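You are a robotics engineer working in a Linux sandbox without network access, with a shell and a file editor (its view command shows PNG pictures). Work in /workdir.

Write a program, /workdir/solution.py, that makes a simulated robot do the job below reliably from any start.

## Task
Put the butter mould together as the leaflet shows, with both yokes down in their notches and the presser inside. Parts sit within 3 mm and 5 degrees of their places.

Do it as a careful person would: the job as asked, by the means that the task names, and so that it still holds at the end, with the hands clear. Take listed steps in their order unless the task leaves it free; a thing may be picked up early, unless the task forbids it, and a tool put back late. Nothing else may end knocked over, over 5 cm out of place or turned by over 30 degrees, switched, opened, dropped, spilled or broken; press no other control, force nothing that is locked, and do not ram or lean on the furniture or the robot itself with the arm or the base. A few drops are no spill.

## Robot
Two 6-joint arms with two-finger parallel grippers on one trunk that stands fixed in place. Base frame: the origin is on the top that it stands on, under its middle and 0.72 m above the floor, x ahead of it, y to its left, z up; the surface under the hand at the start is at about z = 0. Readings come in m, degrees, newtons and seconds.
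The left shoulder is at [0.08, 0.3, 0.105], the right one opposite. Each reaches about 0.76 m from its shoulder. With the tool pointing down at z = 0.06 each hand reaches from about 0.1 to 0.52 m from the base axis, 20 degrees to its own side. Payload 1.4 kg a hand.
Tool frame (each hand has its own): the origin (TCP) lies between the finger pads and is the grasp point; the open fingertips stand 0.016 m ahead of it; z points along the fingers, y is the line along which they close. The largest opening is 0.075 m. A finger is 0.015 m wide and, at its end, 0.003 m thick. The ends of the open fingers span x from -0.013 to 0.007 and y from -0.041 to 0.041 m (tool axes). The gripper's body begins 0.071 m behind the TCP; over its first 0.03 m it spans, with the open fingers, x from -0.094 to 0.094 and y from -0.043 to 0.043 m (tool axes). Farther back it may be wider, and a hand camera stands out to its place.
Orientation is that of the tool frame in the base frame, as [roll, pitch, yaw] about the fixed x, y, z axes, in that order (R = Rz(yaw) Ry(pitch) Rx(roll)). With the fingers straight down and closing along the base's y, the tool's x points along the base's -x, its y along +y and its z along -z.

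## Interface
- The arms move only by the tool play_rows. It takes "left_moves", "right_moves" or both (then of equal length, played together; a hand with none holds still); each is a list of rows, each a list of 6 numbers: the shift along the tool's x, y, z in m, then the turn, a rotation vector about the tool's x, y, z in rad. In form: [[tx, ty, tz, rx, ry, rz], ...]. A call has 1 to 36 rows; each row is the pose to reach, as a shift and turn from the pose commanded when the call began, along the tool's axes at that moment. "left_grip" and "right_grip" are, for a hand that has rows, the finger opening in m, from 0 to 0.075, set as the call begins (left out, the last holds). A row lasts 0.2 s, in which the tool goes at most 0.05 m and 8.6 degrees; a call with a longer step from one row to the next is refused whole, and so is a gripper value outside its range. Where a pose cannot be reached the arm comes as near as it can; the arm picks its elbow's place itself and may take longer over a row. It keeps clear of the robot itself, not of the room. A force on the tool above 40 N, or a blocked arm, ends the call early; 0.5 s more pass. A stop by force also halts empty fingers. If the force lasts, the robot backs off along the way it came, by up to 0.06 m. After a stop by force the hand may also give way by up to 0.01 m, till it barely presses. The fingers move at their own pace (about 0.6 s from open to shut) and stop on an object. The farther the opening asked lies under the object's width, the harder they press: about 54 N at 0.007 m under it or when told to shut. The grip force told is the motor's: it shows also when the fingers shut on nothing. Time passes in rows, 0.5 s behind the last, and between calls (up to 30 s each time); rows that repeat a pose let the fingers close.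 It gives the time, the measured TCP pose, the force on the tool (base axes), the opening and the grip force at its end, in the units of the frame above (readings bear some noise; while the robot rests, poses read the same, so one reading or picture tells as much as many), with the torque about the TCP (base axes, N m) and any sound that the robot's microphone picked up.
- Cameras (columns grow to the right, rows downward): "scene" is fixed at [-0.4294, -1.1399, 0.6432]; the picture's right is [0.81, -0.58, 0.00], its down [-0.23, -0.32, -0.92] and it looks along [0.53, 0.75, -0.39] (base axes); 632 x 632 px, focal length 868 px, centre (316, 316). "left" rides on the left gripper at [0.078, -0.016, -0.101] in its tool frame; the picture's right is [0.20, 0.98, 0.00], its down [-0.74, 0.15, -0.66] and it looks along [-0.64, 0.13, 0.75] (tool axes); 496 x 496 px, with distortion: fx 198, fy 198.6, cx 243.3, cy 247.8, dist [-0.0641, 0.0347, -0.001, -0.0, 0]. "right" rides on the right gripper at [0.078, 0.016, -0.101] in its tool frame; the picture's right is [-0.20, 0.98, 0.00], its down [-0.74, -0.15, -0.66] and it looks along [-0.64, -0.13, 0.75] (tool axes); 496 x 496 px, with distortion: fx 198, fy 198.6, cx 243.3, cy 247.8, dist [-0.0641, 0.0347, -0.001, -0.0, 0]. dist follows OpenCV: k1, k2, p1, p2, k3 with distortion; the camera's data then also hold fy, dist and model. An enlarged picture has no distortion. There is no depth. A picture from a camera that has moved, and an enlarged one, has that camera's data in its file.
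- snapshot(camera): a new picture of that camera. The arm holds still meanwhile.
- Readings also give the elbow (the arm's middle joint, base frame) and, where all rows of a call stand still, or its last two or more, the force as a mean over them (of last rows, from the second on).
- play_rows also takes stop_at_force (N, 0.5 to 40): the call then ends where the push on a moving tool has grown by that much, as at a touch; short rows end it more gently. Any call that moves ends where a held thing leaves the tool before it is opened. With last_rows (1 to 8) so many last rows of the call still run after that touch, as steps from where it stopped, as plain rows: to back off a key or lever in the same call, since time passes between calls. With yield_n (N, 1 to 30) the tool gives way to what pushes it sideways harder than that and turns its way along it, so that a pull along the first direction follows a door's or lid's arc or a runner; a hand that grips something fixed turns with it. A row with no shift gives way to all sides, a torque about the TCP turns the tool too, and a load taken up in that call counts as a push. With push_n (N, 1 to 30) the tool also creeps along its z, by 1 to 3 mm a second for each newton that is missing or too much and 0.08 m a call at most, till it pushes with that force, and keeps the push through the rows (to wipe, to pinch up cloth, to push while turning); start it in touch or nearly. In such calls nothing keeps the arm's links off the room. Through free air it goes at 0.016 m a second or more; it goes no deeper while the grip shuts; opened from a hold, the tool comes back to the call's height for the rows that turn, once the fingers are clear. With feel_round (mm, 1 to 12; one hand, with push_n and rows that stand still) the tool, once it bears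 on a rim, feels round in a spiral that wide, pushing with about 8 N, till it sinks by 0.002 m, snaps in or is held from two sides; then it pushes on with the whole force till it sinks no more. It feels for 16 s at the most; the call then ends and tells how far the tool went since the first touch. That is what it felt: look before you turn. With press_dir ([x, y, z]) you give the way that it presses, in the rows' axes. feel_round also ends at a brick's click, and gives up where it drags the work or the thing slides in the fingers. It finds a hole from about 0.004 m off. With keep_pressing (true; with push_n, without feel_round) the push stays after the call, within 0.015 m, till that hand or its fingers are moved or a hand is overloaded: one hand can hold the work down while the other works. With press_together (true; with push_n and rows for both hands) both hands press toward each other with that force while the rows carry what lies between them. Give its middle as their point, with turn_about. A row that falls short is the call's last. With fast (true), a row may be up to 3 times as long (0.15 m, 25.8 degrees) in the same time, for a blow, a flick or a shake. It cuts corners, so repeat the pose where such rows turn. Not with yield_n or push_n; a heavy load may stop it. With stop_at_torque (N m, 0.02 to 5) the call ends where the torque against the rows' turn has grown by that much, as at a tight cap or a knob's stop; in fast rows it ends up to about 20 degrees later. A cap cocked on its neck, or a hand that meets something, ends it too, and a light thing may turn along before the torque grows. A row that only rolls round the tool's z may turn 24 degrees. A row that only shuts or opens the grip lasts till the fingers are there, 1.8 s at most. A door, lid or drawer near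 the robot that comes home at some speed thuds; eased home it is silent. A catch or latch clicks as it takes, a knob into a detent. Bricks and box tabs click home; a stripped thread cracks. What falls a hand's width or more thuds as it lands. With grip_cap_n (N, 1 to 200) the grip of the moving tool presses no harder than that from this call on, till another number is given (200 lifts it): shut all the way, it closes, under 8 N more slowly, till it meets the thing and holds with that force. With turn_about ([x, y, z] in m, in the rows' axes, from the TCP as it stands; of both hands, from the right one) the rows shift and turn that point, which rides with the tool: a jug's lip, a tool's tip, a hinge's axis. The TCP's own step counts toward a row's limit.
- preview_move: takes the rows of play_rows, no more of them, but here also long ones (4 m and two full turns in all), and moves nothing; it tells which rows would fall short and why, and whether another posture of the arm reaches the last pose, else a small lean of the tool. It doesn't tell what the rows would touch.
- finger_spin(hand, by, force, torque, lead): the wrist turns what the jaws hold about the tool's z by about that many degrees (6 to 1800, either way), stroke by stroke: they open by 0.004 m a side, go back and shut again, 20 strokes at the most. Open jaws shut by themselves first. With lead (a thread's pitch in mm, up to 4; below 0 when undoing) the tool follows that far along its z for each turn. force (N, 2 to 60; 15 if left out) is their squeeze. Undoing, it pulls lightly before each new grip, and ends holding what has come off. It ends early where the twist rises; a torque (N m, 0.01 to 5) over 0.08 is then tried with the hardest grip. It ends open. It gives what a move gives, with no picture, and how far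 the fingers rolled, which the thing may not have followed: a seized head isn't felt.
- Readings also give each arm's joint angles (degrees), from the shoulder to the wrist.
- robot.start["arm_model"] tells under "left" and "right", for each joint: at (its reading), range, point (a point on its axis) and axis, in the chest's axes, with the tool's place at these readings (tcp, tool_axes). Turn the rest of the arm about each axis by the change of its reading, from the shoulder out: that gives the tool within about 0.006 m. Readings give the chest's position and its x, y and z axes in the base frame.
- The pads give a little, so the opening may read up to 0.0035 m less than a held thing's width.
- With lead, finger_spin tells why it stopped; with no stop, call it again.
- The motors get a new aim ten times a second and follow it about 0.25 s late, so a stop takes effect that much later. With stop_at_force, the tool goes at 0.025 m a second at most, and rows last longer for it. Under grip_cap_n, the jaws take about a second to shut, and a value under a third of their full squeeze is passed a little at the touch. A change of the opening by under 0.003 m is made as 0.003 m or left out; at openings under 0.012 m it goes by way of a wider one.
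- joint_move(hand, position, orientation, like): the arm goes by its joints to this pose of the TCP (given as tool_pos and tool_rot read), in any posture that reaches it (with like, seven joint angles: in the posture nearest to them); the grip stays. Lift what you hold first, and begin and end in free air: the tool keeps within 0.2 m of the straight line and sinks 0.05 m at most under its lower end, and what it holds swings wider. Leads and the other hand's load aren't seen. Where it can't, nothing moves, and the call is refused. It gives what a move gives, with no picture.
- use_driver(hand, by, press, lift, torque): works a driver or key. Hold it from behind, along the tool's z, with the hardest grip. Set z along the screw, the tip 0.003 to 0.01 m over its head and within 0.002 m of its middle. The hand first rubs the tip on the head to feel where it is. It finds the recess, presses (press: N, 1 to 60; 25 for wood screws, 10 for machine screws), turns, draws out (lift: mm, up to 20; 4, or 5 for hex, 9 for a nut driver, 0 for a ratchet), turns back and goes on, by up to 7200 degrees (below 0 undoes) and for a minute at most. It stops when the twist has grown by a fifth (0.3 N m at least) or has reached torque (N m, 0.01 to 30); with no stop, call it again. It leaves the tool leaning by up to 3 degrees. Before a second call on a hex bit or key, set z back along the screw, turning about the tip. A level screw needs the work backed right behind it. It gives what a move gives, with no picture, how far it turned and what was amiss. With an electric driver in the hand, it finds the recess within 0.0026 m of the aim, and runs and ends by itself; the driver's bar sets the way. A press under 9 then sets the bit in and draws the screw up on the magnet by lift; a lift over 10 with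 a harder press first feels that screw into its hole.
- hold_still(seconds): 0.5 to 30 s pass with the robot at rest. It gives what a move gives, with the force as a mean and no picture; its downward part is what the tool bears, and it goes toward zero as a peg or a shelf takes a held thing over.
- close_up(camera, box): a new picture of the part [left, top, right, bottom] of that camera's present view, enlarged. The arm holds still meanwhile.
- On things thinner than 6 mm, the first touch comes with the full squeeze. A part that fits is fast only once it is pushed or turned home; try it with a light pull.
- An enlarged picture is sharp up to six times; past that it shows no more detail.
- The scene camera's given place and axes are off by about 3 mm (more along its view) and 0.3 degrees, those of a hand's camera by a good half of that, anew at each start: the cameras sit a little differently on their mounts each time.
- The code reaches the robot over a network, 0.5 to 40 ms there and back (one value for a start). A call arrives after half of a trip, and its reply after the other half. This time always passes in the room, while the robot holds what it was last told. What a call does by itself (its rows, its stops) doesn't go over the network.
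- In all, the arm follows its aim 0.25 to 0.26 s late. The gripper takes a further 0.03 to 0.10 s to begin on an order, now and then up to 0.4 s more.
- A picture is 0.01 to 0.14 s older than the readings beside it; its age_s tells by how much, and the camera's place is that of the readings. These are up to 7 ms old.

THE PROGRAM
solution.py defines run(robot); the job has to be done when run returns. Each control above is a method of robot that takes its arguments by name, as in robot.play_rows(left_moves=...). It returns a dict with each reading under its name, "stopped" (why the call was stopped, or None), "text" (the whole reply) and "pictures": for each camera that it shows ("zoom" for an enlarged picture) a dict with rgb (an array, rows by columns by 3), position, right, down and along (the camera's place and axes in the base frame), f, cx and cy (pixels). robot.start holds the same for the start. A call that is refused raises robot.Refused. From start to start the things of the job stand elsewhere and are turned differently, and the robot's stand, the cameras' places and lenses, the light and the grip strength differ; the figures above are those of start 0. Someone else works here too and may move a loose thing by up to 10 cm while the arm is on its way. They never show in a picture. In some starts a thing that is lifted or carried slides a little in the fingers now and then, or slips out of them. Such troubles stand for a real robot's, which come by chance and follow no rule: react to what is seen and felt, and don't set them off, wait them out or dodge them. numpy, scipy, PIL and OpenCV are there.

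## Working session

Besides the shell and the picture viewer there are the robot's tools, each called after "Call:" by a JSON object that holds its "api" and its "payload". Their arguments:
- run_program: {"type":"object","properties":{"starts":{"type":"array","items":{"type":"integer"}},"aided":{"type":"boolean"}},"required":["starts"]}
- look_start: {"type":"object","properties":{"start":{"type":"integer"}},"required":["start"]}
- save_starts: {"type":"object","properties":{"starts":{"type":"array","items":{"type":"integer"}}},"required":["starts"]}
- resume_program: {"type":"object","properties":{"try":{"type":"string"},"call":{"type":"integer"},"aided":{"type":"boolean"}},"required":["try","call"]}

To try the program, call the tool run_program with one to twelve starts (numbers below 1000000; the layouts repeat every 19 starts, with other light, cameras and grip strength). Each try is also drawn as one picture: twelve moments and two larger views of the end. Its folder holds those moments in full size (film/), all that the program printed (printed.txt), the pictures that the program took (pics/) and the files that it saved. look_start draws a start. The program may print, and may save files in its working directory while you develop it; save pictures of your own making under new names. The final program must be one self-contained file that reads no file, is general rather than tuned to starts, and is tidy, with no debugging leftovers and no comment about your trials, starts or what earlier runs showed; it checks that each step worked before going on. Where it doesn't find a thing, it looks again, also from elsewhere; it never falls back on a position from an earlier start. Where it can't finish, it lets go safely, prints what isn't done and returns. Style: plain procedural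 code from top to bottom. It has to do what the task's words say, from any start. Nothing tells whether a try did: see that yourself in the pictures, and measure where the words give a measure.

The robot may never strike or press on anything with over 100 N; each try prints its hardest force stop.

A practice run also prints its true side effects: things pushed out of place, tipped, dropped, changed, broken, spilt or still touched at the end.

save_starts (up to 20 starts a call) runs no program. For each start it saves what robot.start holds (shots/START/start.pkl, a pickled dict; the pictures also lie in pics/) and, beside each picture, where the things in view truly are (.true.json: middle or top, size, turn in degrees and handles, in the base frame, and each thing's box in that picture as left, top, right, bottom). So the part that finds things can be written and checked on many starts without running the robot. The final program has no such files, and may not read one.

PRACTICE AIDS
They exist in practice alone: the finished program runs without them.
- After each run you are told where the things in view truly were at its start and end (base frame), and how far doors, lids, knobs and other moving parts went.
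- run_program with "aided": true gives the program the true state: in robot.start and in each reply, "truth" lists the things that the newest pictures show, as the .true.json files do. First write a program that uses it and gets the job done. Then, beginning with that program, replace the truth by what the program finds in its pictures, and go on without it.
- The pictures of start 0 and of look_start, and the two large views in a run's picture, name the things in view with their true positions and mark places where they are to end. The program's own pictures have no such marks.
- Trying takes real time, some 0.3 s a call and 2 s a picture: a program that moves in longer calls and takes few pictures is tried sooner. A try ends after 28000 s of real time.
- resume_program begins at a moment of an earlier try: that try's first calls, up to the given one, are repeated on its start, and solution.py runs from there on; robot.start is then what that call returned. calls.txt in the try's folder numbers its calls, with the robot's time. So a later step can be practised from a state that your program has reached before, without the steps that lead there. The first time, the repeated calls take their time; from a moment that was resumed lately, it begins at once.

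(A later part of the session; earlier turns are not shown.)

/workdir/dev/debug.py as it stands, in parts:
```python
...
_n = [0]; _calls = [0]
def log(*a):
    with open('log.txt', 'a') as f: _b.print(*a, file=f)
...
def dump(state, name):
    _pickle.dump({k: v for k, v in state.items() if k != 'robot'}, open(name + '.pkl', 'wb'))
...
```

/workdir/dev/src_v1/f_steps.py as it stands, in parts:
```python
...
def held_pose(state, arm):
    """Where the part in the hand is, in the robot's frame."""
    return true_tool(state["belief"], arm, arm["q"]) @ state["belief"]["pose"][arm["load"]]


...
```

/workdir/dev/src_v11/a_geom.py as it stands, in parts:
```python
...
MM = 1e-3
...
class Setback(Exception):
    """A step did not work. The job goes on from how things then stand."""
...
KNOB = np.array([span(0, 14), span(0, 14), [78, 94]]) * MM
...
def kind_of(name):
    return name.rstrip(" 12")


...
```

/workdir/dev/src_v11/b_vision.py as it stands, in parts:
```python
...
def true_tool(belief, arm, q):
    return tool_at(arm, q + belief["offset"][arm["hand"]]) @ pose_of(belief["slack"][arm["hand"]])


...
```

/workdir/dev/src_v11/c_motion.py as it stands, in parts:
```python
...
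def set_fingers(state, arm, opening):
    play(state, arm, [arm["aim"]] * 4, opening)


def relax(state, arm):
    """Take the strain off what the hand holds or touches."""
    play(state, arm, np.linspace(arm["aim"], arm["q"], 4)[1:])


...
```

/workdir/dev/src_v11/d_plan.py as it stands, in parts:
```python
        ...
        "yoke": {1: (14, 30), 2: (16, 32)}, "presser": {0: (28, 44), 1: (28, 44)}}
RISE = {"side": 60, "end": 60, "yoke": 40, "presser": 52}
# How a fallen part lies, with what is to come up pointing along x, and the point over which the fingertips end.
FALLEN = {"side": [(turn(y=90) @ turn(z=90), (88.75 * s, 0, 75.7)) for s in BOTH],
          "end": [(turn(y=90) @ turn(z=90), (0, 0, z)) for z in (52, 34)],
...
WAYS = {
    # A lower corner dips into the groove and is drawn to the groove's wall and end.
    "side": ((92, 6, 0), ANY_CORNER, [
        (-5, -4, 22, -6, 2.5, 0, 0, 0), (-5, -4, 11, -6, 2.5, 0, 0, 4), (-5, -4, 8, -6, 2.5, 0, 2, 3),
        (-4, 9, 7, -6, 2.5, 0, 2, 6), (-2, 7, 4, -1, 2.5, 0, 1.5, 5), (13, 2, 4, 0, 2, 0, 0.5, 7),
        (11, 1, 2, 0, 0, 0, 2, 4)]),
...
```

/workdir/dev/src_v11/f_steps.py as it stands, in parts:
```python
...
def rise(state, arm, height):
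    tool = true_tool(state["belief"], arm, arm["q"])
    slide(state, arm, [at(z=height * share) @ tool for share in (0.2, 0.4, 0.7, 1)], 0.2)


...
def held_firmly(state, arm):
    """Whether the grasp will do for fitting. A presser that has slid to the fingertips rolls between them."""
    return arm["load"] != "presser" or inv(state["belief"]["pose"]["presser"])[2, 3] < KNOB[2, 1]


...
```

```bash
cd /workdir; cat > dev/x_fitdrops.py <<'EOF'


# ===== forced drops over the mould (practice only) =====
_seed = int(abs(_time.time() * 1e6)) % 1000003
_drng = np.random.default_rng(_seed)
_chance = eval(open('/workdir/dev/fitdropkinds').read())
_todrop = {k: int(_drng.random() < p) for k, p in _chance.items()}
_skip = {k: int(_drng.integers(0, 1 if k == 'presser' else 2)) for k in _chance}
_lead3 = lead_along
def lead_along(state, arm, poses, forces):
    k = kind_of(arm['load'])
    if _todrop.get(k) and len(poses) == sum(s[7] for s in WAYS[k][2]) and np.ptp(poses[:, 2, 3]) > .005:
        if _skip[k]: _skip[k] -= 1
        else:
            _todrop[k] = 0; n = int(max(_drng.integers(-len(poses) // 4, len(poses) + 1), 0)); name = arm['load']
            if n: _lead3(state, arm, poses[:n], forces[:n])
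            p = held_pose(state, arm); log('DROP', name, 'row', n, 'of', len(poses), 'at', p[:3, 3] * 1e3, 'call', _calls[0])
            arm['load'] = None; relax(state, arm)
            set_fingers(state, arm, arm['thickness'] + .008)
            rise(state, arm, {'side': 45, 'end': 45, 'yoke': 18, 'presser': 40}[k])
            arm['load'] = name; state['belief']['pose'][name] = inv(true_tool(state['belief'], arm, arm['q'])) @ p
            try: set_fingers(state, arm, 0)
            finally: dump(state, 'drop%03d' % _calls[0])
            raise Setback('forced drop was caught again')
    _lead3(state, arm, poses, forces)
_seek3 = seek
def seek(state, name):
    try: _seek3(state, name)
    except Setback as e:
        if 'not found' in str(e): state['setbacks'] += 6
        raise
_search3 = search_tumbled
def search_tumbled(state, view, name, *a):
    dump(state, 'se%03d' % (_n[0] + 1))
    r = _search3(state, view, name, *a)
    for t in state['robot'].truth or []:
        if kind_of(name)[:5] in t['name'].split()[-1] and norm(np.array(t['centre'])[:2] - state['belief']['pose'].get('base', np.eye(4))[:2, 3]) < .16 and not state.get('told') == (name, _n[0] // 8):
            log('      truth', t['name'], np.array(t['centre']) * 1e3, 'tilt', t['tilt'], 'yaw', t['yaw'])
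    state['told'] = (name, _n[0] // 8)
    return r
EOF
echo "{'side':.6,'end':.8,'yoke':.9,'presser':1}" > dev/fitdropkinds
python - <<'EOF'
import re
p='/workdir/src/f_steps.py'; s=open(p).read()
s=s.replace('''    """Whether the grasp will do for fitting. A presser that has slid to the fingertips rolls between them."""
    return arm["load"] != "presser" or inv(state["belief"]["pose"]["presser"])[2, 3] < KNOB[2, 1]
''','''    """Whether the grasp will do for fitting. A part that has slid to the fingertips turns between them, or falls."""
    return inv(state["belief"]["pose"][arm["load"]])[2, 3] < HIGHEST_GRASP[kind_of(arm["load"])] * MM
''')
open(p,'w').write(s)
p='/workdir/src/d_plan.py'; s=open(p).read()
s=s.replace('''RISE = {"side": 60, "end": 60, "yoke": 40, "presser": 52}
''','''RISE = {"side": 60, "end": 60, "yoke": 40, "presser": 52}
HIGHEST_GRASP = {"side": 81, "end": 81, "yoke": 51, "presser": 94}
''')
open(p,'w').write(s)
EOF
dev/build.sh dev/debug.py dev/x_fitdrops.py
```

```text
2337 solution.py
```

Call:
{"api": "run_program", "payload": {"starts": [6001,6002,6003,6004,6005,6006,6007,6008,6009,6010,6011,6012], "aided": true}}

```text
start 6001: the program ran to its end; ended at 479 s after 200 calls; force stops 0; side effects: none; picture: runs/055_start6001/film.png
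truly, at the start (base frame, m): carved mould base middle [0.254, -0.126, 0.011], turned 70.0 degrees; mould side middle [0.345, 0.168, 0.046], turned 0.0 degrees; mould end middle [0.325, -0.284, 0.046], turned -90.0 degrees; mould yoke middle [0.287, 0.232, 0.019], turned 41.0 degrees; mould side middle [0.345, 0.112, 0.046], turned 0.0 degrees; mould end middle [0.325, -0.336, 0.046], turned -90.0 degrees; mould yoke middle [0.438, 0.356, 0.019], turned -101.0 degrees; butter presser middle [0.184, -0.429, 0.05], turned -102.0 degrees; leaflet middle [0.559, -0.221, 0.133], turned -72.0 degrees; cream crock middle [0.685, 0.4, 0.075], turned -90.0 degrees; butter crock middle [0.695, -0.56, 0.045], turned -90.0 degrees
truly, at the end (base frame, m): carved mould base middle [0.25, -0.127, 0.011], turned 70.0 degrees; mould side middle [0.217, -0.114, 0.05], turned 69.0 degrees; mould end middle [0.325, -0.284, 0.046], turned -90.0 degrees; mould yoke middle [0.287, 0.232, 0.019], turned 41.0 degrees; mould side middle [0.284, -0.14, 0.05], turned -110.0 degrees; mould end middle [0.325, -0.336, 0.046], turned -90.0 degrees; mould yoke middle [0.438, 0.356, 0.019], turned -101.0 degrees; butter presser middle [0.184, -0.429, 0.05], turned -102.0 degrees
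[102] Setback: side 1 has left the fingers
[152] Setback: side 1 is not found
[199] Setback: side 1 is not found
[200] Not done: side 1, end 1, end 2, yoke 1, yoke 2, presser

start 6002: the program ran to its end; ended at 993 s after 322 calls; force stops 0; side effects: none; picture: runs/055_start6002/film.png
truly, at the start (base frame, m): carved mould base middle [0.388, -0.18, 0.011], turned -90.0 degrees; mould side middle [0.345, 0.068, 0.046], turned 0.0 degrees; mould end middle [0.325, -0.384, 0.046], turned -90.0 degrees; mould yoke middle [0.141, 0.16, 0.019], turned 30.0 degrees; mould side middle [0.345, 0.012, 0.046], turned 0.0 degrees; mould end middle [0.325, -0.436, 0.046], turned -90.0 degrees; mould yoke middle [0.393, 0.306, 0.019], turned -176.0 degrees; butter presser middle [0.296, -0.609, 0.05], turned -2.0 degrees; leaflet middle [0.623, -0.203, 0.133], turned -86.0 degrees; cream crock middle [0.685, 0.3, 0.075], turned -90.0 degrees
truly, at the end (base frame, m): carved mould base middle [0.365, -0.17, 0.011], turned -83.0 degrees; mould side middle [0.401, -0.166, 0.05], turned -83.0 degrees; mould end middle [0.325, -0.384, 0.046], turned -90.0 degrees; mould yoke middle [0.141, 0.16, 0.019], turned 30.0 degrees; mould side middle [0.329, -0.175, 0.05], turned 97.0 degrees; mould end middle [0.325, -0.436, 0.046], turned -90.0 degrees; mould yoke middle [0.393, 0.306, 0.019], turned -176.0 degrees; butter presser middle [0.296, -0.609, 0.05], turned -2.0 degrees
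[109] Setback: side 1 has left the fingers
[150] Setback: side 1 is not between the fingers
[167] Setback: side 1 is not between the fingers
[189]   !! play_rows stopped in row 7 (right hand): the held thing left the tool; the commanded pose is now the measured one []
[191] Setback: side 1 has left the fingers
[239] Setback: side 1 is not found
[321] Setback: side 1 is not found
[322] Not done: side 1, end 1, end 2, yoke 1, yoke 2, presser

start 6003: the program ran to its end; ended at 540 s after 221 calls; force stops 0; side effects: none; picture: runs/055_start6003/film.png
truly, at the start (base frame, m): carved mould base middle [0.24, -0.111, 0.011], turned 148.0 degrees; mould side middle [0.345, 0.168, 0.046], turned 0.0 degrees; mould end middle [0.325, -0.284, 0.046], turned -90.0 degrees; mould yoke middle [0.438, -0.097, 0.019], turned -175.0 degrees; mould side middle [0.345, 0.112, 0.046], turned 0.0 degrees; mould end middle [0.325, -0.336, 0.046], turned -90.0 degrees; mould yoke middle [0.277, 0.319, 0.019], turned -28.0 degrees; butter presser middle [0.197, -0.433, 0.05], turned 39.0 degrees; leaflet middle [0.625, -0.122, 0.133], turned -75.0 degrees; cream crock middle [0.685, 0.4, 0.075], turned -90.0 degrees; butter crock middle [0.695, -0.56, 0.045], turned -90.0 degrees
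truly, at the end (base frame, m): carved mould base middle [0.239, -0.107, 0.011], turned 147.0 degrees; mould side middle [0.26, -0.074, 0.05], turned -33.0 degrees; mould end middle [0.289, -0.14, 0.05], turned -33.0 degrees; mould yoke middle [0.438, -0.097, 0.019], turned -175.0 degrees; mould side middle [0.218, -0.14, 0.05], turned 147.0 degrees; mould end middle [0.189, -0.073, 0.065], turned -33.0 degrees; mould yoke middle [0.277, 0.319, 0.019], turned -28.0 degrees; butter presser middle [0.197, -0.433, 0.05], turned 39.0 degrees
[138] Setback: end 2 has left the fingers
[187] Setback: end 2 is not found
[203] Setback: end 2 is not seen where it should be
[208] Setback: end 2 is not seen where it should be
[213] Setback: end 2 is not seen where it should be
[218] Setback: end 2 is not seen where it should be
[221] Not done: end 2, yoke 1, yoke 2, presser

start 6004: the program ran to its end; ended at 900 s after 399 calls; force stops 0; side effects: none; picture: runs/055_start6004/film.png
truly, at the start (base frame, m): carved mould base middle [0.352, -0.102, 0.011], turned 51.0 degrees; mould side middle [0.295, 0.118, 0.046], turned 0.0 degrees; mould end middle [0.275, -0.334, 0.046], turned -90.0 degrees; mould yoke middle [0.455, 0.16, 0.019], turned -36.0 degrees; mould side middle [0.295, 0.062, 0.046], turned 0.0 degrees; mould end middle [0.275, -0.386, 0.046], turned -90.0 degrees; mould yoke middle [0.257, 0.264, 0.019], turned 98.0 degrees; butter presser middle [0.248, -0.505, 0.05], turned 112.0 degrees; leaflet middle [0.608, -0.203, 0.133], turned -96.0 degrees; cream crock middle [0.635, 0.35, 0.075], turned -90.0 degrees; butter crock middle [0.645, -0.61, 0.045], turned -90.0 degrees
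truly, at the end (base frame, m): carved mould base middle [0.351, -0.101, 0.011], turned 51.0 degrees; mould side middle [0.38, -0.123, 0.05], turned -129.0 degrees; mould end middle [0.389, -0.054, 0.05], turned -129.0 degrees; mould yoke middle [0.4, -0.039, 0.076], turned -129.0 degrees; mould side middle [0.323, -0.078, 0.05], turned 51.0 degrees; mould end middle [0.314, -0.147, 0.05], turned -129.0 degrees; mould yoke middle [0.303, -0.162, 0.076], turned 51.0 degrees; butter presser middle [0.352, -0.1, 0.072], turned -128.0 degrees
[245] Setback: yoke 2 has left the fingers
[300] Setback: presser has left the fingers
[348] Setback: presser is not found
[398] Setback: presser is not found
[399] Not done: presser

start 6005: the program ran to its end; ended at 954 s after 397 calls; force stops 0; side effects: none; picture: runs/055_start6005/film.png
truly, at the start (base frame, m): carved mould base middle [0.379, 0.052, 0.011], turned -180.0 degrees; mould side middle [0.345, 0.268, 0.046], turned 0.0 degrees; mould end middle [0.325, -0.184, 0.046], turned -90.0 degrees; mould yoke middle [0.325, 0.373, 0.019], turned -76.0 degrees; mould side middle [0.345, 0.212, 0.046], turned 0.0 degrees; mould end middle [0.325, -0.236, 0.046], turned -90.0 degrees; mould yoke middle [0.148, 0.054, 0.019], turned 87.0 degrees; butter presser middle [0.412, -0.105, 0.05], turned 25.0 degrees; butter crock middle [0.695, -0.46, 0.045], turned -90.0 degrees; leaflet middle [0.669, 0.058, 0.133], turned -88.0 degrees; cream crock middle [0.685, 0.5, 0.075], turned -90.0 degrees
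truly, at the end (base frame, m): carved mould base middle [0.381, 0.053, 0.011], turned 180.0 degrees; mould side middle [0.381, 0.089, 0.05], turned 0.0 degrees; mould end middle [0.441, 0.052, 0.05], turned 0.0 degrees; mould yoke middle [0.303, 0.053, 0.076], turned 180.0 degrees; mould side middle [0.381, 0.016, 0.05], turned 180.0 degrees; mould end middle [0.321, 0.052, 0.05], turned 0.0 degrees; mould yoke middle [0.458, 0.052, 0.076], turned 180.0 degrees; butter presser middle [0.412, -0.105, 0.05], turned 25.0 degrees
[96] Setback: side 2 has left the fingers
[267] Setback: yoke 2 has left the fingers
[282] Setback: yoke 2 is not between the fingers
[296] Setback: yoke 2 is not between the fingers
[315] Setback: the fingers did not close on yoke 2
[335] Setback: the fingers did not close on yoke 2
[342] Setback: yoke 2 is not seen where it should be
[349] Setback: yoke 2 has been moved
[396] Setback: yoke 2 is not found
[397] Not done: yoke 2, presser

start 6006: the program ran to its end; ended at 1065 s after 487 calls; force stops 0; side effects: none; picture: runs/055_start6006/film.png
truly, at the start (base frame, m): carved mould base middle [0.299, -0.201, 0.011], turned -135.0 degrees; mould side middle [0.345, 0.118, 0.046], turned 0.0 degrees; mould end middle [0.325, -0.334, 0.046], turned -90.0 degrees; mould yoke middle [0.168, 0.181, 0.019], turned 124.0 degrees; mould side middle [0.345, 0.062, 0.046], turned 0.0 degrees; mould end middle [0.325, -0.386, 0.046], turned -90.0 degrees; mould yoke middle [0.349, -0.02, 0.019], turned -122.0 degrees; butter presser middle [0.303, -0.484, 0.05], turned -167.0 degrees; leaflet middle [0.58, -0.271, 0.133], turned -84.0 degrees; cream crock middle [0.685, 0.35, 0.075], turned -90.0 degrees; butter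 crock middle [0.695, -0.61, 0.045], turned -90.0 degrees
truly, at the end (base frame, m): carved mould base middle [0.301, -0.2, 0.011], turned -135.0 degrees; mould side middle [0.327, -0.226, 0.05], turned -135.0 degrees; mould end middle [0.343, -0.158, 0.05], turned -135.0 degrees; mould yoke middle [0.356, -0.145, 0.076], turned 45.0 degrees; mould side middle [0.275, -0.175, 0.05], turned 45.0 degrees; mould end middle [0.258, -0.243, 0.05], turned -135.0 degrees; mould yoke middle [0.246, -0.255, 0.076], turned 45.0 degrees; butter presser middle [0.301, -0.201, 0.072], turned -135.0 degrees
[47] Setback: side 2 has left the fingers
[155] Setback: end 2 has left the fingers
[269] Setback: yoke 1 has left the fingers
[388] Setback: presser has left the fingers
[436] Setback: presser is not found
[486] Setback: presser is not found
[487] Not done: presser

start 6007: the program ran to its end; ended at 1447 s after 615 calls; force stops 0; side effects: none; picture: runs/055_start6007/film.png
truly, at the start (base frame, m): carved mould base middle [0.278, -0.187, 0.011], turned -140.0 degrees; mould side middle [0.345, 0.018, 0.046], turned 0.0 degrees; mould end middle [0.325, -0.434, 0.046], turned -90.0 degrees; mould yoke middle [0.314, 0.086, 0.019], turned -107.0 degrees; mould side middle [0.345, -0.038, 0.046], turned 0.0 degrees; mould end middle [0.325, -0.486, 0.046], turned -90.0 degrees; mould yoke middle [0.486, 0.122, 0.019], turned -144.0 degrees; butter presser middle [0.53, -0.467, 0.05], turned 65.0 degrees; cream crock middle [0.685, 0.25, 0.075], turned -90.0 degrees
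truly, at the end (base frame, m): 
[91] Setback: side 1 has left the fingers
[139] Setback: side 1 is not found
[229] Setback: end 1 has left the fingers
[518] Setback: presser has left the fingers
[566] Setback: presser is not found
[614] Setback: presser is not found
[615] Not done: presser

start 6008: the program ran to its end; ended at 468 s after 150 calls; force stops 0; side effects: none; picture: runs/055_start6008/film.png
truly, at the start (base frame, m): carved mould base middle [0.34, -0.151, 0.011], turned -122.0 degrees; mould side middle [0.295, 0.068, 0.046], turned 0.0 degrees; mould end middle [0.275, -0.384, 0.046], turned -90.0 degrees; mould yoke middle [0.274, 0.156, 0.019], turned 98.0 degrees; mould side middle [0.295, 0.012, 0.046], turned 0.0 degrees; mould end middle [0.275, -0.436, 0.046], turned -90.0 degrees; mould yoke middle [0.265, 0.275, 0.019], turned 53.0 degrees; butter presser middle [0.431, -0.403, 0.05], turned 112.0 degrees; leaflet middle [0.62, -0.19, 0.133], turned -94.0 degrees; cream crock middle [0.635, 0.3, 0.075], turned -90.0 degrees; butter crock middle [0.645, -0.66, 0.045], turned -90.0 degrees
truly, at the end (base frame, m): carved mould base middle [0.339, -0.147, 0.011], turned -123.0 degrees; mould side middle [0.295, 0.068, 0.046], turned 0.0 degrees; mould end middle [0.275, -0.384, 0.046], turned -90.0 degrees; mould yoke middle [0.274, 0.156, 0.019], turned 98.0 degrees; mould side middle [0.307, -0.129, 0.055], turned 57.0 degrees; mould end middle [0.275, -0.436, 0.046], turned -90.0 degrees; mould yoke middle [0.265, 0.275, 0.019], turned 53.0 degrees; butter presser middle [0.431, -0.403, 0.05], turned 112.0 degrees
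[41] Setback: side 2 did not go home
[54] Setback: side 2 has left the fingers
[102] Setback: side 2 is not found
[149] Setback: side 2 is not found
[150] Not done: side 1, side 2, end 1, end 2, yoke 1, yoke 2, presser

start 6009: the program ran to its end; ended at 1055 s after 489 calls; force stops 0; side effects: none; picture: runs/055_start6009/film.png
truly, at the start (base frame, m): carved mould base middle [0.236, 0.029, 0.011], turned 15.0 degrees; mould side middle [0.345, 0.268, 0.046], turned 0.0 degrees; mould end middle [0.325, -0.184, 0.046], turned -90.0 degrees; mould yoke middle [0.213, 0.345, 0.019], turned 89.0 degrees; mould side middle [0.345, 0.212, 0.046], turned 0.0 degrees; mould end middle [0.325, -0.236, 0.046], turned -90.0 degrees; mould yoke middle [0.444, -0.033, 0.019], turned -179.0 degrees; butter presser middle [0.237, -0.408, 0.05], turned 47.0 degrees; leaflet middle [0.615, 0.016, 0.133], turned -97.0 degrees; butter crock middle [0.695, -0.46, 0.045], turned -90.0 degrees; cream crock middle [0.685, 0.5, 0.075], turned -90.0 degrees
truly, at the end (base frame, m): carved mould base middle [0.233, 0.029, 0.011], turned 16.0 degrees; mould side middle [0.222, 0.063, 0.05], turned 16.0 degrees; mould end middle [0.291, 0.045, 0.05], turned 16.0 degrees; mould yoke middle [0.308, 0.051, 0.076], turned -164.0 degrees; mould side middle [0.243, -0.006, 0.05], turned -164.0 degrees; mould end middle [0.176, 0.011, 0.05], turned 16.0 degrees; mould yoke middle [0.158, 0.007, 0.076], turned -164.0 degrees; butter presser middle [0.234, 0.03, 0.072], turned -164.0 degrees
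[107] Setback: end 2 has left the fingers
[164] Setback: end 2 is not seen where it should be
[277] Setback: yoke 2 has left the fingers
[389] Setback: presser has left the fingers
[439] Setback: presser is not found
[488] Setback: presser is not found
[489] Not done: presser

start 6010: the program ran to its end; ended at 427 s after 141 calls; force stops 0; side effects: none; picture: runs/055_start6010/film.png
truly, at the start (base frame, m): carved mould base middle [0.396, -0.184, 0.011], turned -129.0 degrees; mould side middle [0.345, 0.068, 0.046], turned 0.0 degrees; mould end middle [0.325, -0.384, 0.046], turned -90.0 degrees; mould yoke middle [0.47, 0.238, 0.019], turned 111.0 degrees; mould side middle [0.345, 0.012, 0.046], turned 0.0 degrees; mould end middle [0.325, -0.436, 0.046], turned -90.0 degrees; mould yoke middle [0.346, 0.124, 0.019], turned 95.0 degrees; butter presser middle [0.349, -0.586, 0.05], turned 72.0 degrees; leaflet middle [0.648, -0.266, 0.133], turned -85.0 degrees; cream crock middle [0.685, 0.3, 0.075], turned -90.0 degrees
truly, at the end (base frame, m): carved mould base middle [0.393, -0.181, 0.011], turned -129.0 degrees; mould side middle [0.345, 0.068, 0.046], turned 0.0 degrees; mould end middle [0.325, -0.384, 0.046], turned -90.0 degrees; mould yoke middle [0.47, 0.238, 0.019], turned 111.0 degrees; mould side middle [0.365, -0.158, 0.05], turned 51.0 degrees; mould end middle [0.325, -0.436, 0.046], turned -90.0 degrees; mould yoke middle [0.346, 0.124, 0.019], turned 95.0 degrees; butter presser middle [0.349, -0.586, 0.05], turned 72.0 degrees
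[43] Setback: side 2 has left the fingers
[93] Setback: side 2 is not found
[140] Setback: side 2 is not found
[141] Not done: side 1, side 2, end 1, end 2, yoke 1, yoke 2, presser

start 6011: the program ran to its end; ended at 1365 s after 538 calls; force stops 0; side effects: none; picture: runs/055_start6011/film.png
truly, at the start (base frame, m): carved mould base middle [0.25, -0.216, 0.011], turned 164.0 degrees; mould side middle [0.295, 0.018, 0.046], turned 0.0 degrees; mould end middle [0.275, -0.434, 0.046], turned -90.0 degrees; mould yoke middle [0.346, 0.202, 0.019], turned -80.0 degrees; mould side middle [0.295, -0.038, 0.046], turned 0.0 degrees; mould end middle [0.275, -0.486, 0.046], turned -90.0 degrees; mould yoke middle [0.392, -0.097, 0.019], turned 74.0 degrees; butter presser middle [0.329, -0.575, 0.05], turned -160.0 degrees; cream crock middle [0.635, 0.25, 0.075], turned -90.0 degrees; leaflet middle [0.571, -0.348, 0.133], turned -88.0 degrees
truly, at the end (base frame, m): carved mould base middle [0.256, -0.217, 0.011], turned 164.0 degrees; mould side middle [0.246, -0.251, 0.05], turned 164.0 degrees; mould end middle [0.198, -0.2, 0.05], turned -16.0 degrees; mould yoke middle [0.181, -0.195, 0.076], turned 164.0 degrees; mould side middle [0.266, -0.182, 0.05], turned -16.0 degrees; mould end middle [0.314, -0.233, 0.05], turned -16.0 degrees; mould yoke middle [0.33, -0.238, 0.076], turned -16.0 degrees; butter presser middle [0.256, -0.217, 0.072], turned -15.0 degrees
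[141] Setback: end 2 has left the fingers
[243] Setback: yoke 2 has left the fingers
[322] Setback: yoke 2 is not seen where it should be
[329] Setback: yoke 2 is not seen where it should be
[354] Setback: yoke 2 has been moved
[359] Setback: yoke 2 is not between the fingers
[371] Setback: yoke 2 is not between the fingers
[383] Setback: yoke 2 is not between the fingers
[443] Setback: presser has left the fingers
[490] Setback: presser is not found
[537] Setback: presser is not found
[538] Not done: presser

start 6012: the program ran to its end; ended at 560 s after 239 calls; force stops 0; side effects: none; picture: runs/055_start6012/film.png
truly, at the start (base frame, m): carved mould base middle [0.319, -0.154, 0.011], turned 117.0 degrees; mould side middle [0.345, 0.118, 0.046], turned 0.0 degrees; mould end middle [0.325, -0.334, 0.046], turned -90.0 degrees; mould yoke middle [0.148, 0.163, 0.019], turned -57.0 degrees; mould side middle [0.345, 0.062, 0.046], turned 0.0 degrees; mould end middle [0.325, -0.386, 0.046], turned -90.0 degrees; mould yoke middle [0.443, 0.243, 0.019], turned -61.0 degrees; butter presser middle [0.326, -0.543, 0.05], turned 92.0 degrees; cream crock middle [0.685, 0.35, 0.075], turned -90.0 degrees; leaflet middle [0.658, -0.111, 0.133], turned -100.0 degrees; butter crock middle [0.695, -0.61, 0.045], turned -90.0 degrees
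truly, at the end (base frame, m): carved mould base middle [0.318, -0.149, 0.011], turned 116.0 degrees; mould side middle [0.286, -0.165, 0.05], turned 116.0 degrees; mould end middle [0.301, -0.112, 0.06], turned -18.0 degrees; mould yoke middle [0.148, 0.163, 0.019], turned -57.0 degrees; mould side middle [0.351, -0.133, 0.05], turned -64.0 degrees; mould end middle [0.344, -0.203, 0.05], turned -64.0 degrees; mould yoke middle [0.443, 0.243, 0.019], turned -61.0 degrees; butter presser middle [0.326, -0.543, 0.05], turned 92.0 degrees
[142] Setback: end 1 has left the fingers
[190] Setback: end 1 is not found
[238] Setback: end 1 is not found
[239] Not done: end 1, yoke 1, yoke 2, presser
```

```bash
cd /workdir; for d in runs/055_*; do echo "== $d"; grep -E "DROP|FOUND|truth|>>>|^TAKE|^STAND|NUDGE" $d/log.txt | awk '/DROP/{on=1} on' | grep -v "^TAKE.*xx" | cut -c1-110 | awk '{k=$0; if(!(k in seen)){print; seen[k]=1}}' | grep -vE "^TAKE|left the|Not done" | head -24; done
```

```text
== runs/055_start6001
DROP side 1 row 27 of 29 at [ 221.4 -112.    14.8] call 98
      truth mould side [ 217. -114.   50.] tilt 0 yaw 69.0
      truth mould side [ 284. -140.   50.] tilt 0 yaw -110.0
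>>> [152] Setback: side 1 is not found
>>> [199] Setback: side 1 is not found
== runs/055_start6002
DROP side 1 row 11 of 29 at [ 424.4 -167.7   19.2] call 105
      truth mould side [ 420. -177.   50.] tilt 0 yaw -91.0
      truth mould side [ 348. -176.   50.] tilt 0 yaw 89.0
   FOUND side 1 [ 425.5 -165.2   46. ] up [-1.9 -5.2  8.3] 14.7s
>>> [150] Setback: side 1 is not between the fingers
>>> [167] Setback: side 1 is not between the fingers
      truth mould side [ 420. -176.   50.] tilt 0 yaw -90.0
      truth mould side [ 348. -176.   50.] tilt 0 yaw 90.0
   FOUND side 1 [ 430.4 -166.2   40.6] up [ 1.3  6.3 -7.6] 7.8s
>>> [239] Setback: side 1 is not found
NUDGE side 1 call 243
      truth mould side [ 401. -166.   50.] tilt 0 yaw -83.0
      truth mould side [ 329. -175.   50.] tilt 0 yaw 97.0
   FOUND side 1 [ 393.  -153.8   56.4] up [-3.6  4.6 -8.2] 5.3s
NUDGE side 1 call 270
>>> [321] Setback: side 1 is not found
== runs/055_start6003
DROP end 2 row 23 of 36 at [198. -77.  74.] call 134
      truth mould end [ 289. -140.   50.] tilt 0 yaw -33.0
      truth mould end [189. -73.  65.] tilt 6 yaw -33.0
   FOUND end 2 [186.3 -67.   88.1] up [ 0.1  9.3 -3.7] 11.4s
>>> [187] Setback: end 2 is not found
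   FOUND end 2 [214.5 -91.7  43.1] up [-7.4  5.2 -4.3] 4.9s
>>> [203] Setback: end 2 is not seen where it should be
>>> [208] Setback: end 2 is not seen where it should be
>>> [213] Setback: end 2 is not seen where it should be
>>> [218] Setback: end 2 is not seen where it should be
== runs/055_start6004
DROP yoke 2 row 18 of 44 at [ 309.1 -153.2   66.2] call 241
      truth mould yoke [400. -41.  76.] tilt 0 yaw -129.0
      truth mould yoke [ 307. -157.   81.] tilt 44 yaw -129.0
   FOUND yoke 2 [ 302.2 -162.8   93.6] up [-0.1  6.8  7.3] 8.8s
DROP presser row 6 of 19 at [354.8 -98.7  86. ] call 296
      truth butter presser [ 352. -100.   72.] tilt 0 yaw -128.0
>>> [348] Setback: presser is not found
>>> [398] Setback: presser is not found
== runs/055_start6005
DROP side 2 row 21 of 29 at [376.2  14.9  19.6] call 92
      truth mould side [381.  90.  50.] tilt 0 yaw 0.0
      truth mould side [381.  18.  50.] tilt 0 yaw -180.0
   FOUND side 2 [377.4  15.5  48.6] up [-0.   0.1 10. ] 13.9s
DROP yoke 2 row 30 of 44 at [461.2  50.1  63.1] call 263
      truth mould yoke [303.  53.  76.] tilt 0 yaw 180.0
      truth mould yoke [459.  53.  76.] tilt 0 yaw -180.0
   FOUND yoke 2 [517.9  98.3  30. ] up [-1.1 -7.2  6.8] 6.9s
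      truth mould yoke [458.  52.  76.] tilt 0 yaw -180.0
>>> [282] Setback: yoke 2 is not between the fingers
>>> [296] Setback: yoke 2 is not between the fingers
      truth mould yoke [459.  52.  76.] tilt 0 yaw -180.0
>>> [315] Setback: the fingers did not close on yoke 2
>>> [335] Setback: the fingers did not close on yoke 2
   FOUND yoke 2 [463.8  57.5  69.1] up [-8.6  3.3  4. ] 4.3s
NUDGE yoke 2 call 339
      truth mould yoke [458.  52.  76.] tilt 0 yaw 180.0
>>> [342] Setback: yoke 2 is not seen where it should be
NUDGE yoke 2 call 346
   FOUND yoke 2 [499.9  -8.   24.8] up [-0.9 -5.6  8.2] 4.5s
>>> [349] Setback: yoke 2 has been moved
>>> [396] Setback: yoke 2 is not found
== runs/055_start6006
DROP side 2 row 0 of 29 at [ 263.3 -177.    40.1] call 43
      truth mould side [ 272. -177.   55.] tilt 3 yaw 45.0
   FOUND side 2 [ 267.9 -178.    54.1] up [-0.5 -0.2 10. ] 9.4s
STAND side 1 call 95
DROP end 2 row 13 of 36 at [ 261.  -229.7   75.6] call 151
      truth mould end [ 325. -334.   46.] tilt 0 yaw -90.0
      truth mould end [ 272. -227.   60.] tilt 0 yaw -96.0
   FOUND end 2 [ 270.9 -226.4   49.3] up [9.9 1.2 0.4] 9.9s
   FOUND end 2 [ 266.1 -229.7   59. ] up [ -0.    0.1 -10. ] 11.3s
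      truth mould end [ 334. -174.  136.] tilt 0 yaw -90.0
DROP yoke 1 row 41 of 44 at [ 240.6 -256.3   57.8] call 265
      truth mould yoke [ 246. -255.   76.] tilt 0 yaw 45.0
   FOUND yoke 1 [ 240.  -256.3   75.1] up [ 0.1 -0.1 10. ] 4.1s
STAND yoke 1 call 326
DROP presser row 3 of 19 at [ 300.9 -205.2  100.2] call 384
      truth butter presser [ 301. -201.   72.] tilt 0 yaw -135.0
>>> [436] Setback: presser is not found
>>> [486] Setback: presser is not found
== runs/055_start6007
DROP side 1 row 1 of 29 at [ 297.4 -206.3   36. ] call 87
      truth mould side [ 306. -208.   55.] tilt 3 yaw -140.0
      truth mould side [ 257. -155.   50.] tilt 0 yaw 40.0
>>> [139] Setback: side 1 is not found
   FOUND side 1 [ 302.8 -212.7   52.1] up [-0.6 -0.1 10. ] 6.2s
DROP end 1 row 3 of 36 at [ 241.2 -210.4   87.8] call 225
      truth mould end [ 245. -206.   60.] tilt 0 yaw -96.0
   FOUND end 1 [ 241.4 -213.4   51.8] up [9.8 1.3 1.6] 4.1s
   FOUND end 1 [ 242.6 -206.    43.5] up [ 9.9  1.  -0.1] 2.4s
      truth mould end [ 313. -159.  136.] tilt 2 yaw -96.0
NUDGE end 1 call 281
      truth mould end [ 327. -146.   50.] tilt 0 yaw -141.0
   FOUND end 1 [ 218.  -252.5   59.8] up [ 0.  -3.7  9.3] 2.8s
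STAND end 1 call 312
STAND end 1 call 345
STAND yoke 1 call 451
DROP presser row 17 of 19 at [ 275.3 -189.8   73. ] call 514
      truth butter presser [ 280. -185.  121.] tilt 1 yaw 38.0
>>> [566] Setback: presser is not found
>>> [614] Setback: presser is not found
== runs/055_start6008
DROP side 2 row 12 of 29 at [ 301.6 -140.7   21.2] call 50
      truth mould side [ 307. -129.   55.] tilt 3 yaw 57.0
>>> [102] Setback: side 2 is not found
>>> [149] Setback: side 2 is not found
== runs/055_start6009
DROP end 2 row 0 of 36 at [202.   19.  100.3] call 103
      truth mould end [197.  20.  60.] tilt 0 yaw -30.0
   FOUND end 2 [199.5  20.7  60.1] up [  0.    0.4 -10. ] 6.6s
>>> [164] Setback: end 2 is not seen where it should be
STAND yoke 2 call 245
DROP yoke 2 row 0 of 44 at [324.8  55.6 111.3] call 273
      truth mould yoke [312.  63.  89.] tilt 60 yaw -165.0
      truth mould yoke [162.  11.  76.] tilt 0 yaw -165.0
   FOUND yoke 2 [321.   62.5  82.5] up [-1.4 -8.5  5.1] 4.5s
STAND yoke 2 call 293
STAND yoke 2 call 322
DROP presser row 7 of 19 at [238.2  26.5  85.3] call 385
      truth butter presser [234.  30.  72.] tilt 0 yaw -164.0
>>> [439] Setback: presser is not found
>>> [488] Setback: presser is not found
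== runs/055_start6010
DROP side 2 row 29 of 29 at [ 358.8 -168.2   14.1] call 39
      truth mould side [ 365. -158.   50.] tilt 0 yaw 51.0
>>> [93] Setback: side 2 is not found
>>> [140] Setback: side 2 is not found
== runs/055_start6011
DROP end 2 row 16 of 36 at [ 302.3 -226.1   74.1] call 137
      truth mould end [ 299. -226.   60.] tilt 0 yaw -42.0
   FOUND end 2 [ 299.3 -226.3   61.4] up [ 0.   0.1 10. ] 7.4s
DROP yoke 2 row 35 of 44 at [ 336.9 -238.1   60.8] call 239
      truth mould yoke [ 329. -237.   76.] tilt 0 yaw 164.0
   FOUND yoke 2 [ 322.6 -226.4  101.3] up [-2.5 -7.1 -6.6] 4.0s
      truth mould yoke [ 188. -179.  115.] tilt 20 yaw 169.0
      truth mould yoke [ 181. -195.   76.] tilt 0 yaw 164.0
      truth mould yoke [ 331. -238.   76.] tilt 0 yaw 164.0
NUDGE yoke 2 call 288
   FOUND yoke 2 [ 374.5 -295.7   33.9] up [-1.8 -7.2 -6.7] 6.2s
   FOUND yoke 2 [ 339.7 -231.9   79.3] up [-7.1  3.6 -6.1] 3.4s
   FOUND yoke 2 [ 350.3 -269.5   32.4] up [-0.3  4.   9.2] 2.9s
NUDGE yoke 2 call 319
>>> [322] Setback: yoke 2 is not seen where it should be
NUDGE yoke 2 call 326
>>> [329] Setback: yoke 2 is not seen where it should be
   FOUND yoke 2 [ 387.5 -204.8   23.9] up [0.1 5.4 8.4] 4.0s
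NUDGE yoke 2 call 351
   FOUND yoke 2 [ 345.2 -232.    63.6] up [ 8.1 -3.4  4.8] 2.5s
   FOUND yoke 2 [ 368.5 -290.    26.5] up [ 0.5  0.7 10. ] 6.0s
>>> [354] Setback: yoke 2 has been moved
>>> [359] Setback: yoke 2 is not between the fingers
>>> [371] Setback: yoke 2 is not between the fingers
== runs/055_start6012
DROP end 1 row 3 of 36 at [ 304.2 -106.1   86.7] call 138
      truth mould end [ 301. -112.   60.] tilt 0 yaw -18.0
      truth mould end [ 344. -203.   50.] tilt 0 yaw -64.0
>>> [190] Setback: end 1 is not found
>>> [238] Setback: end 1 is not found
```

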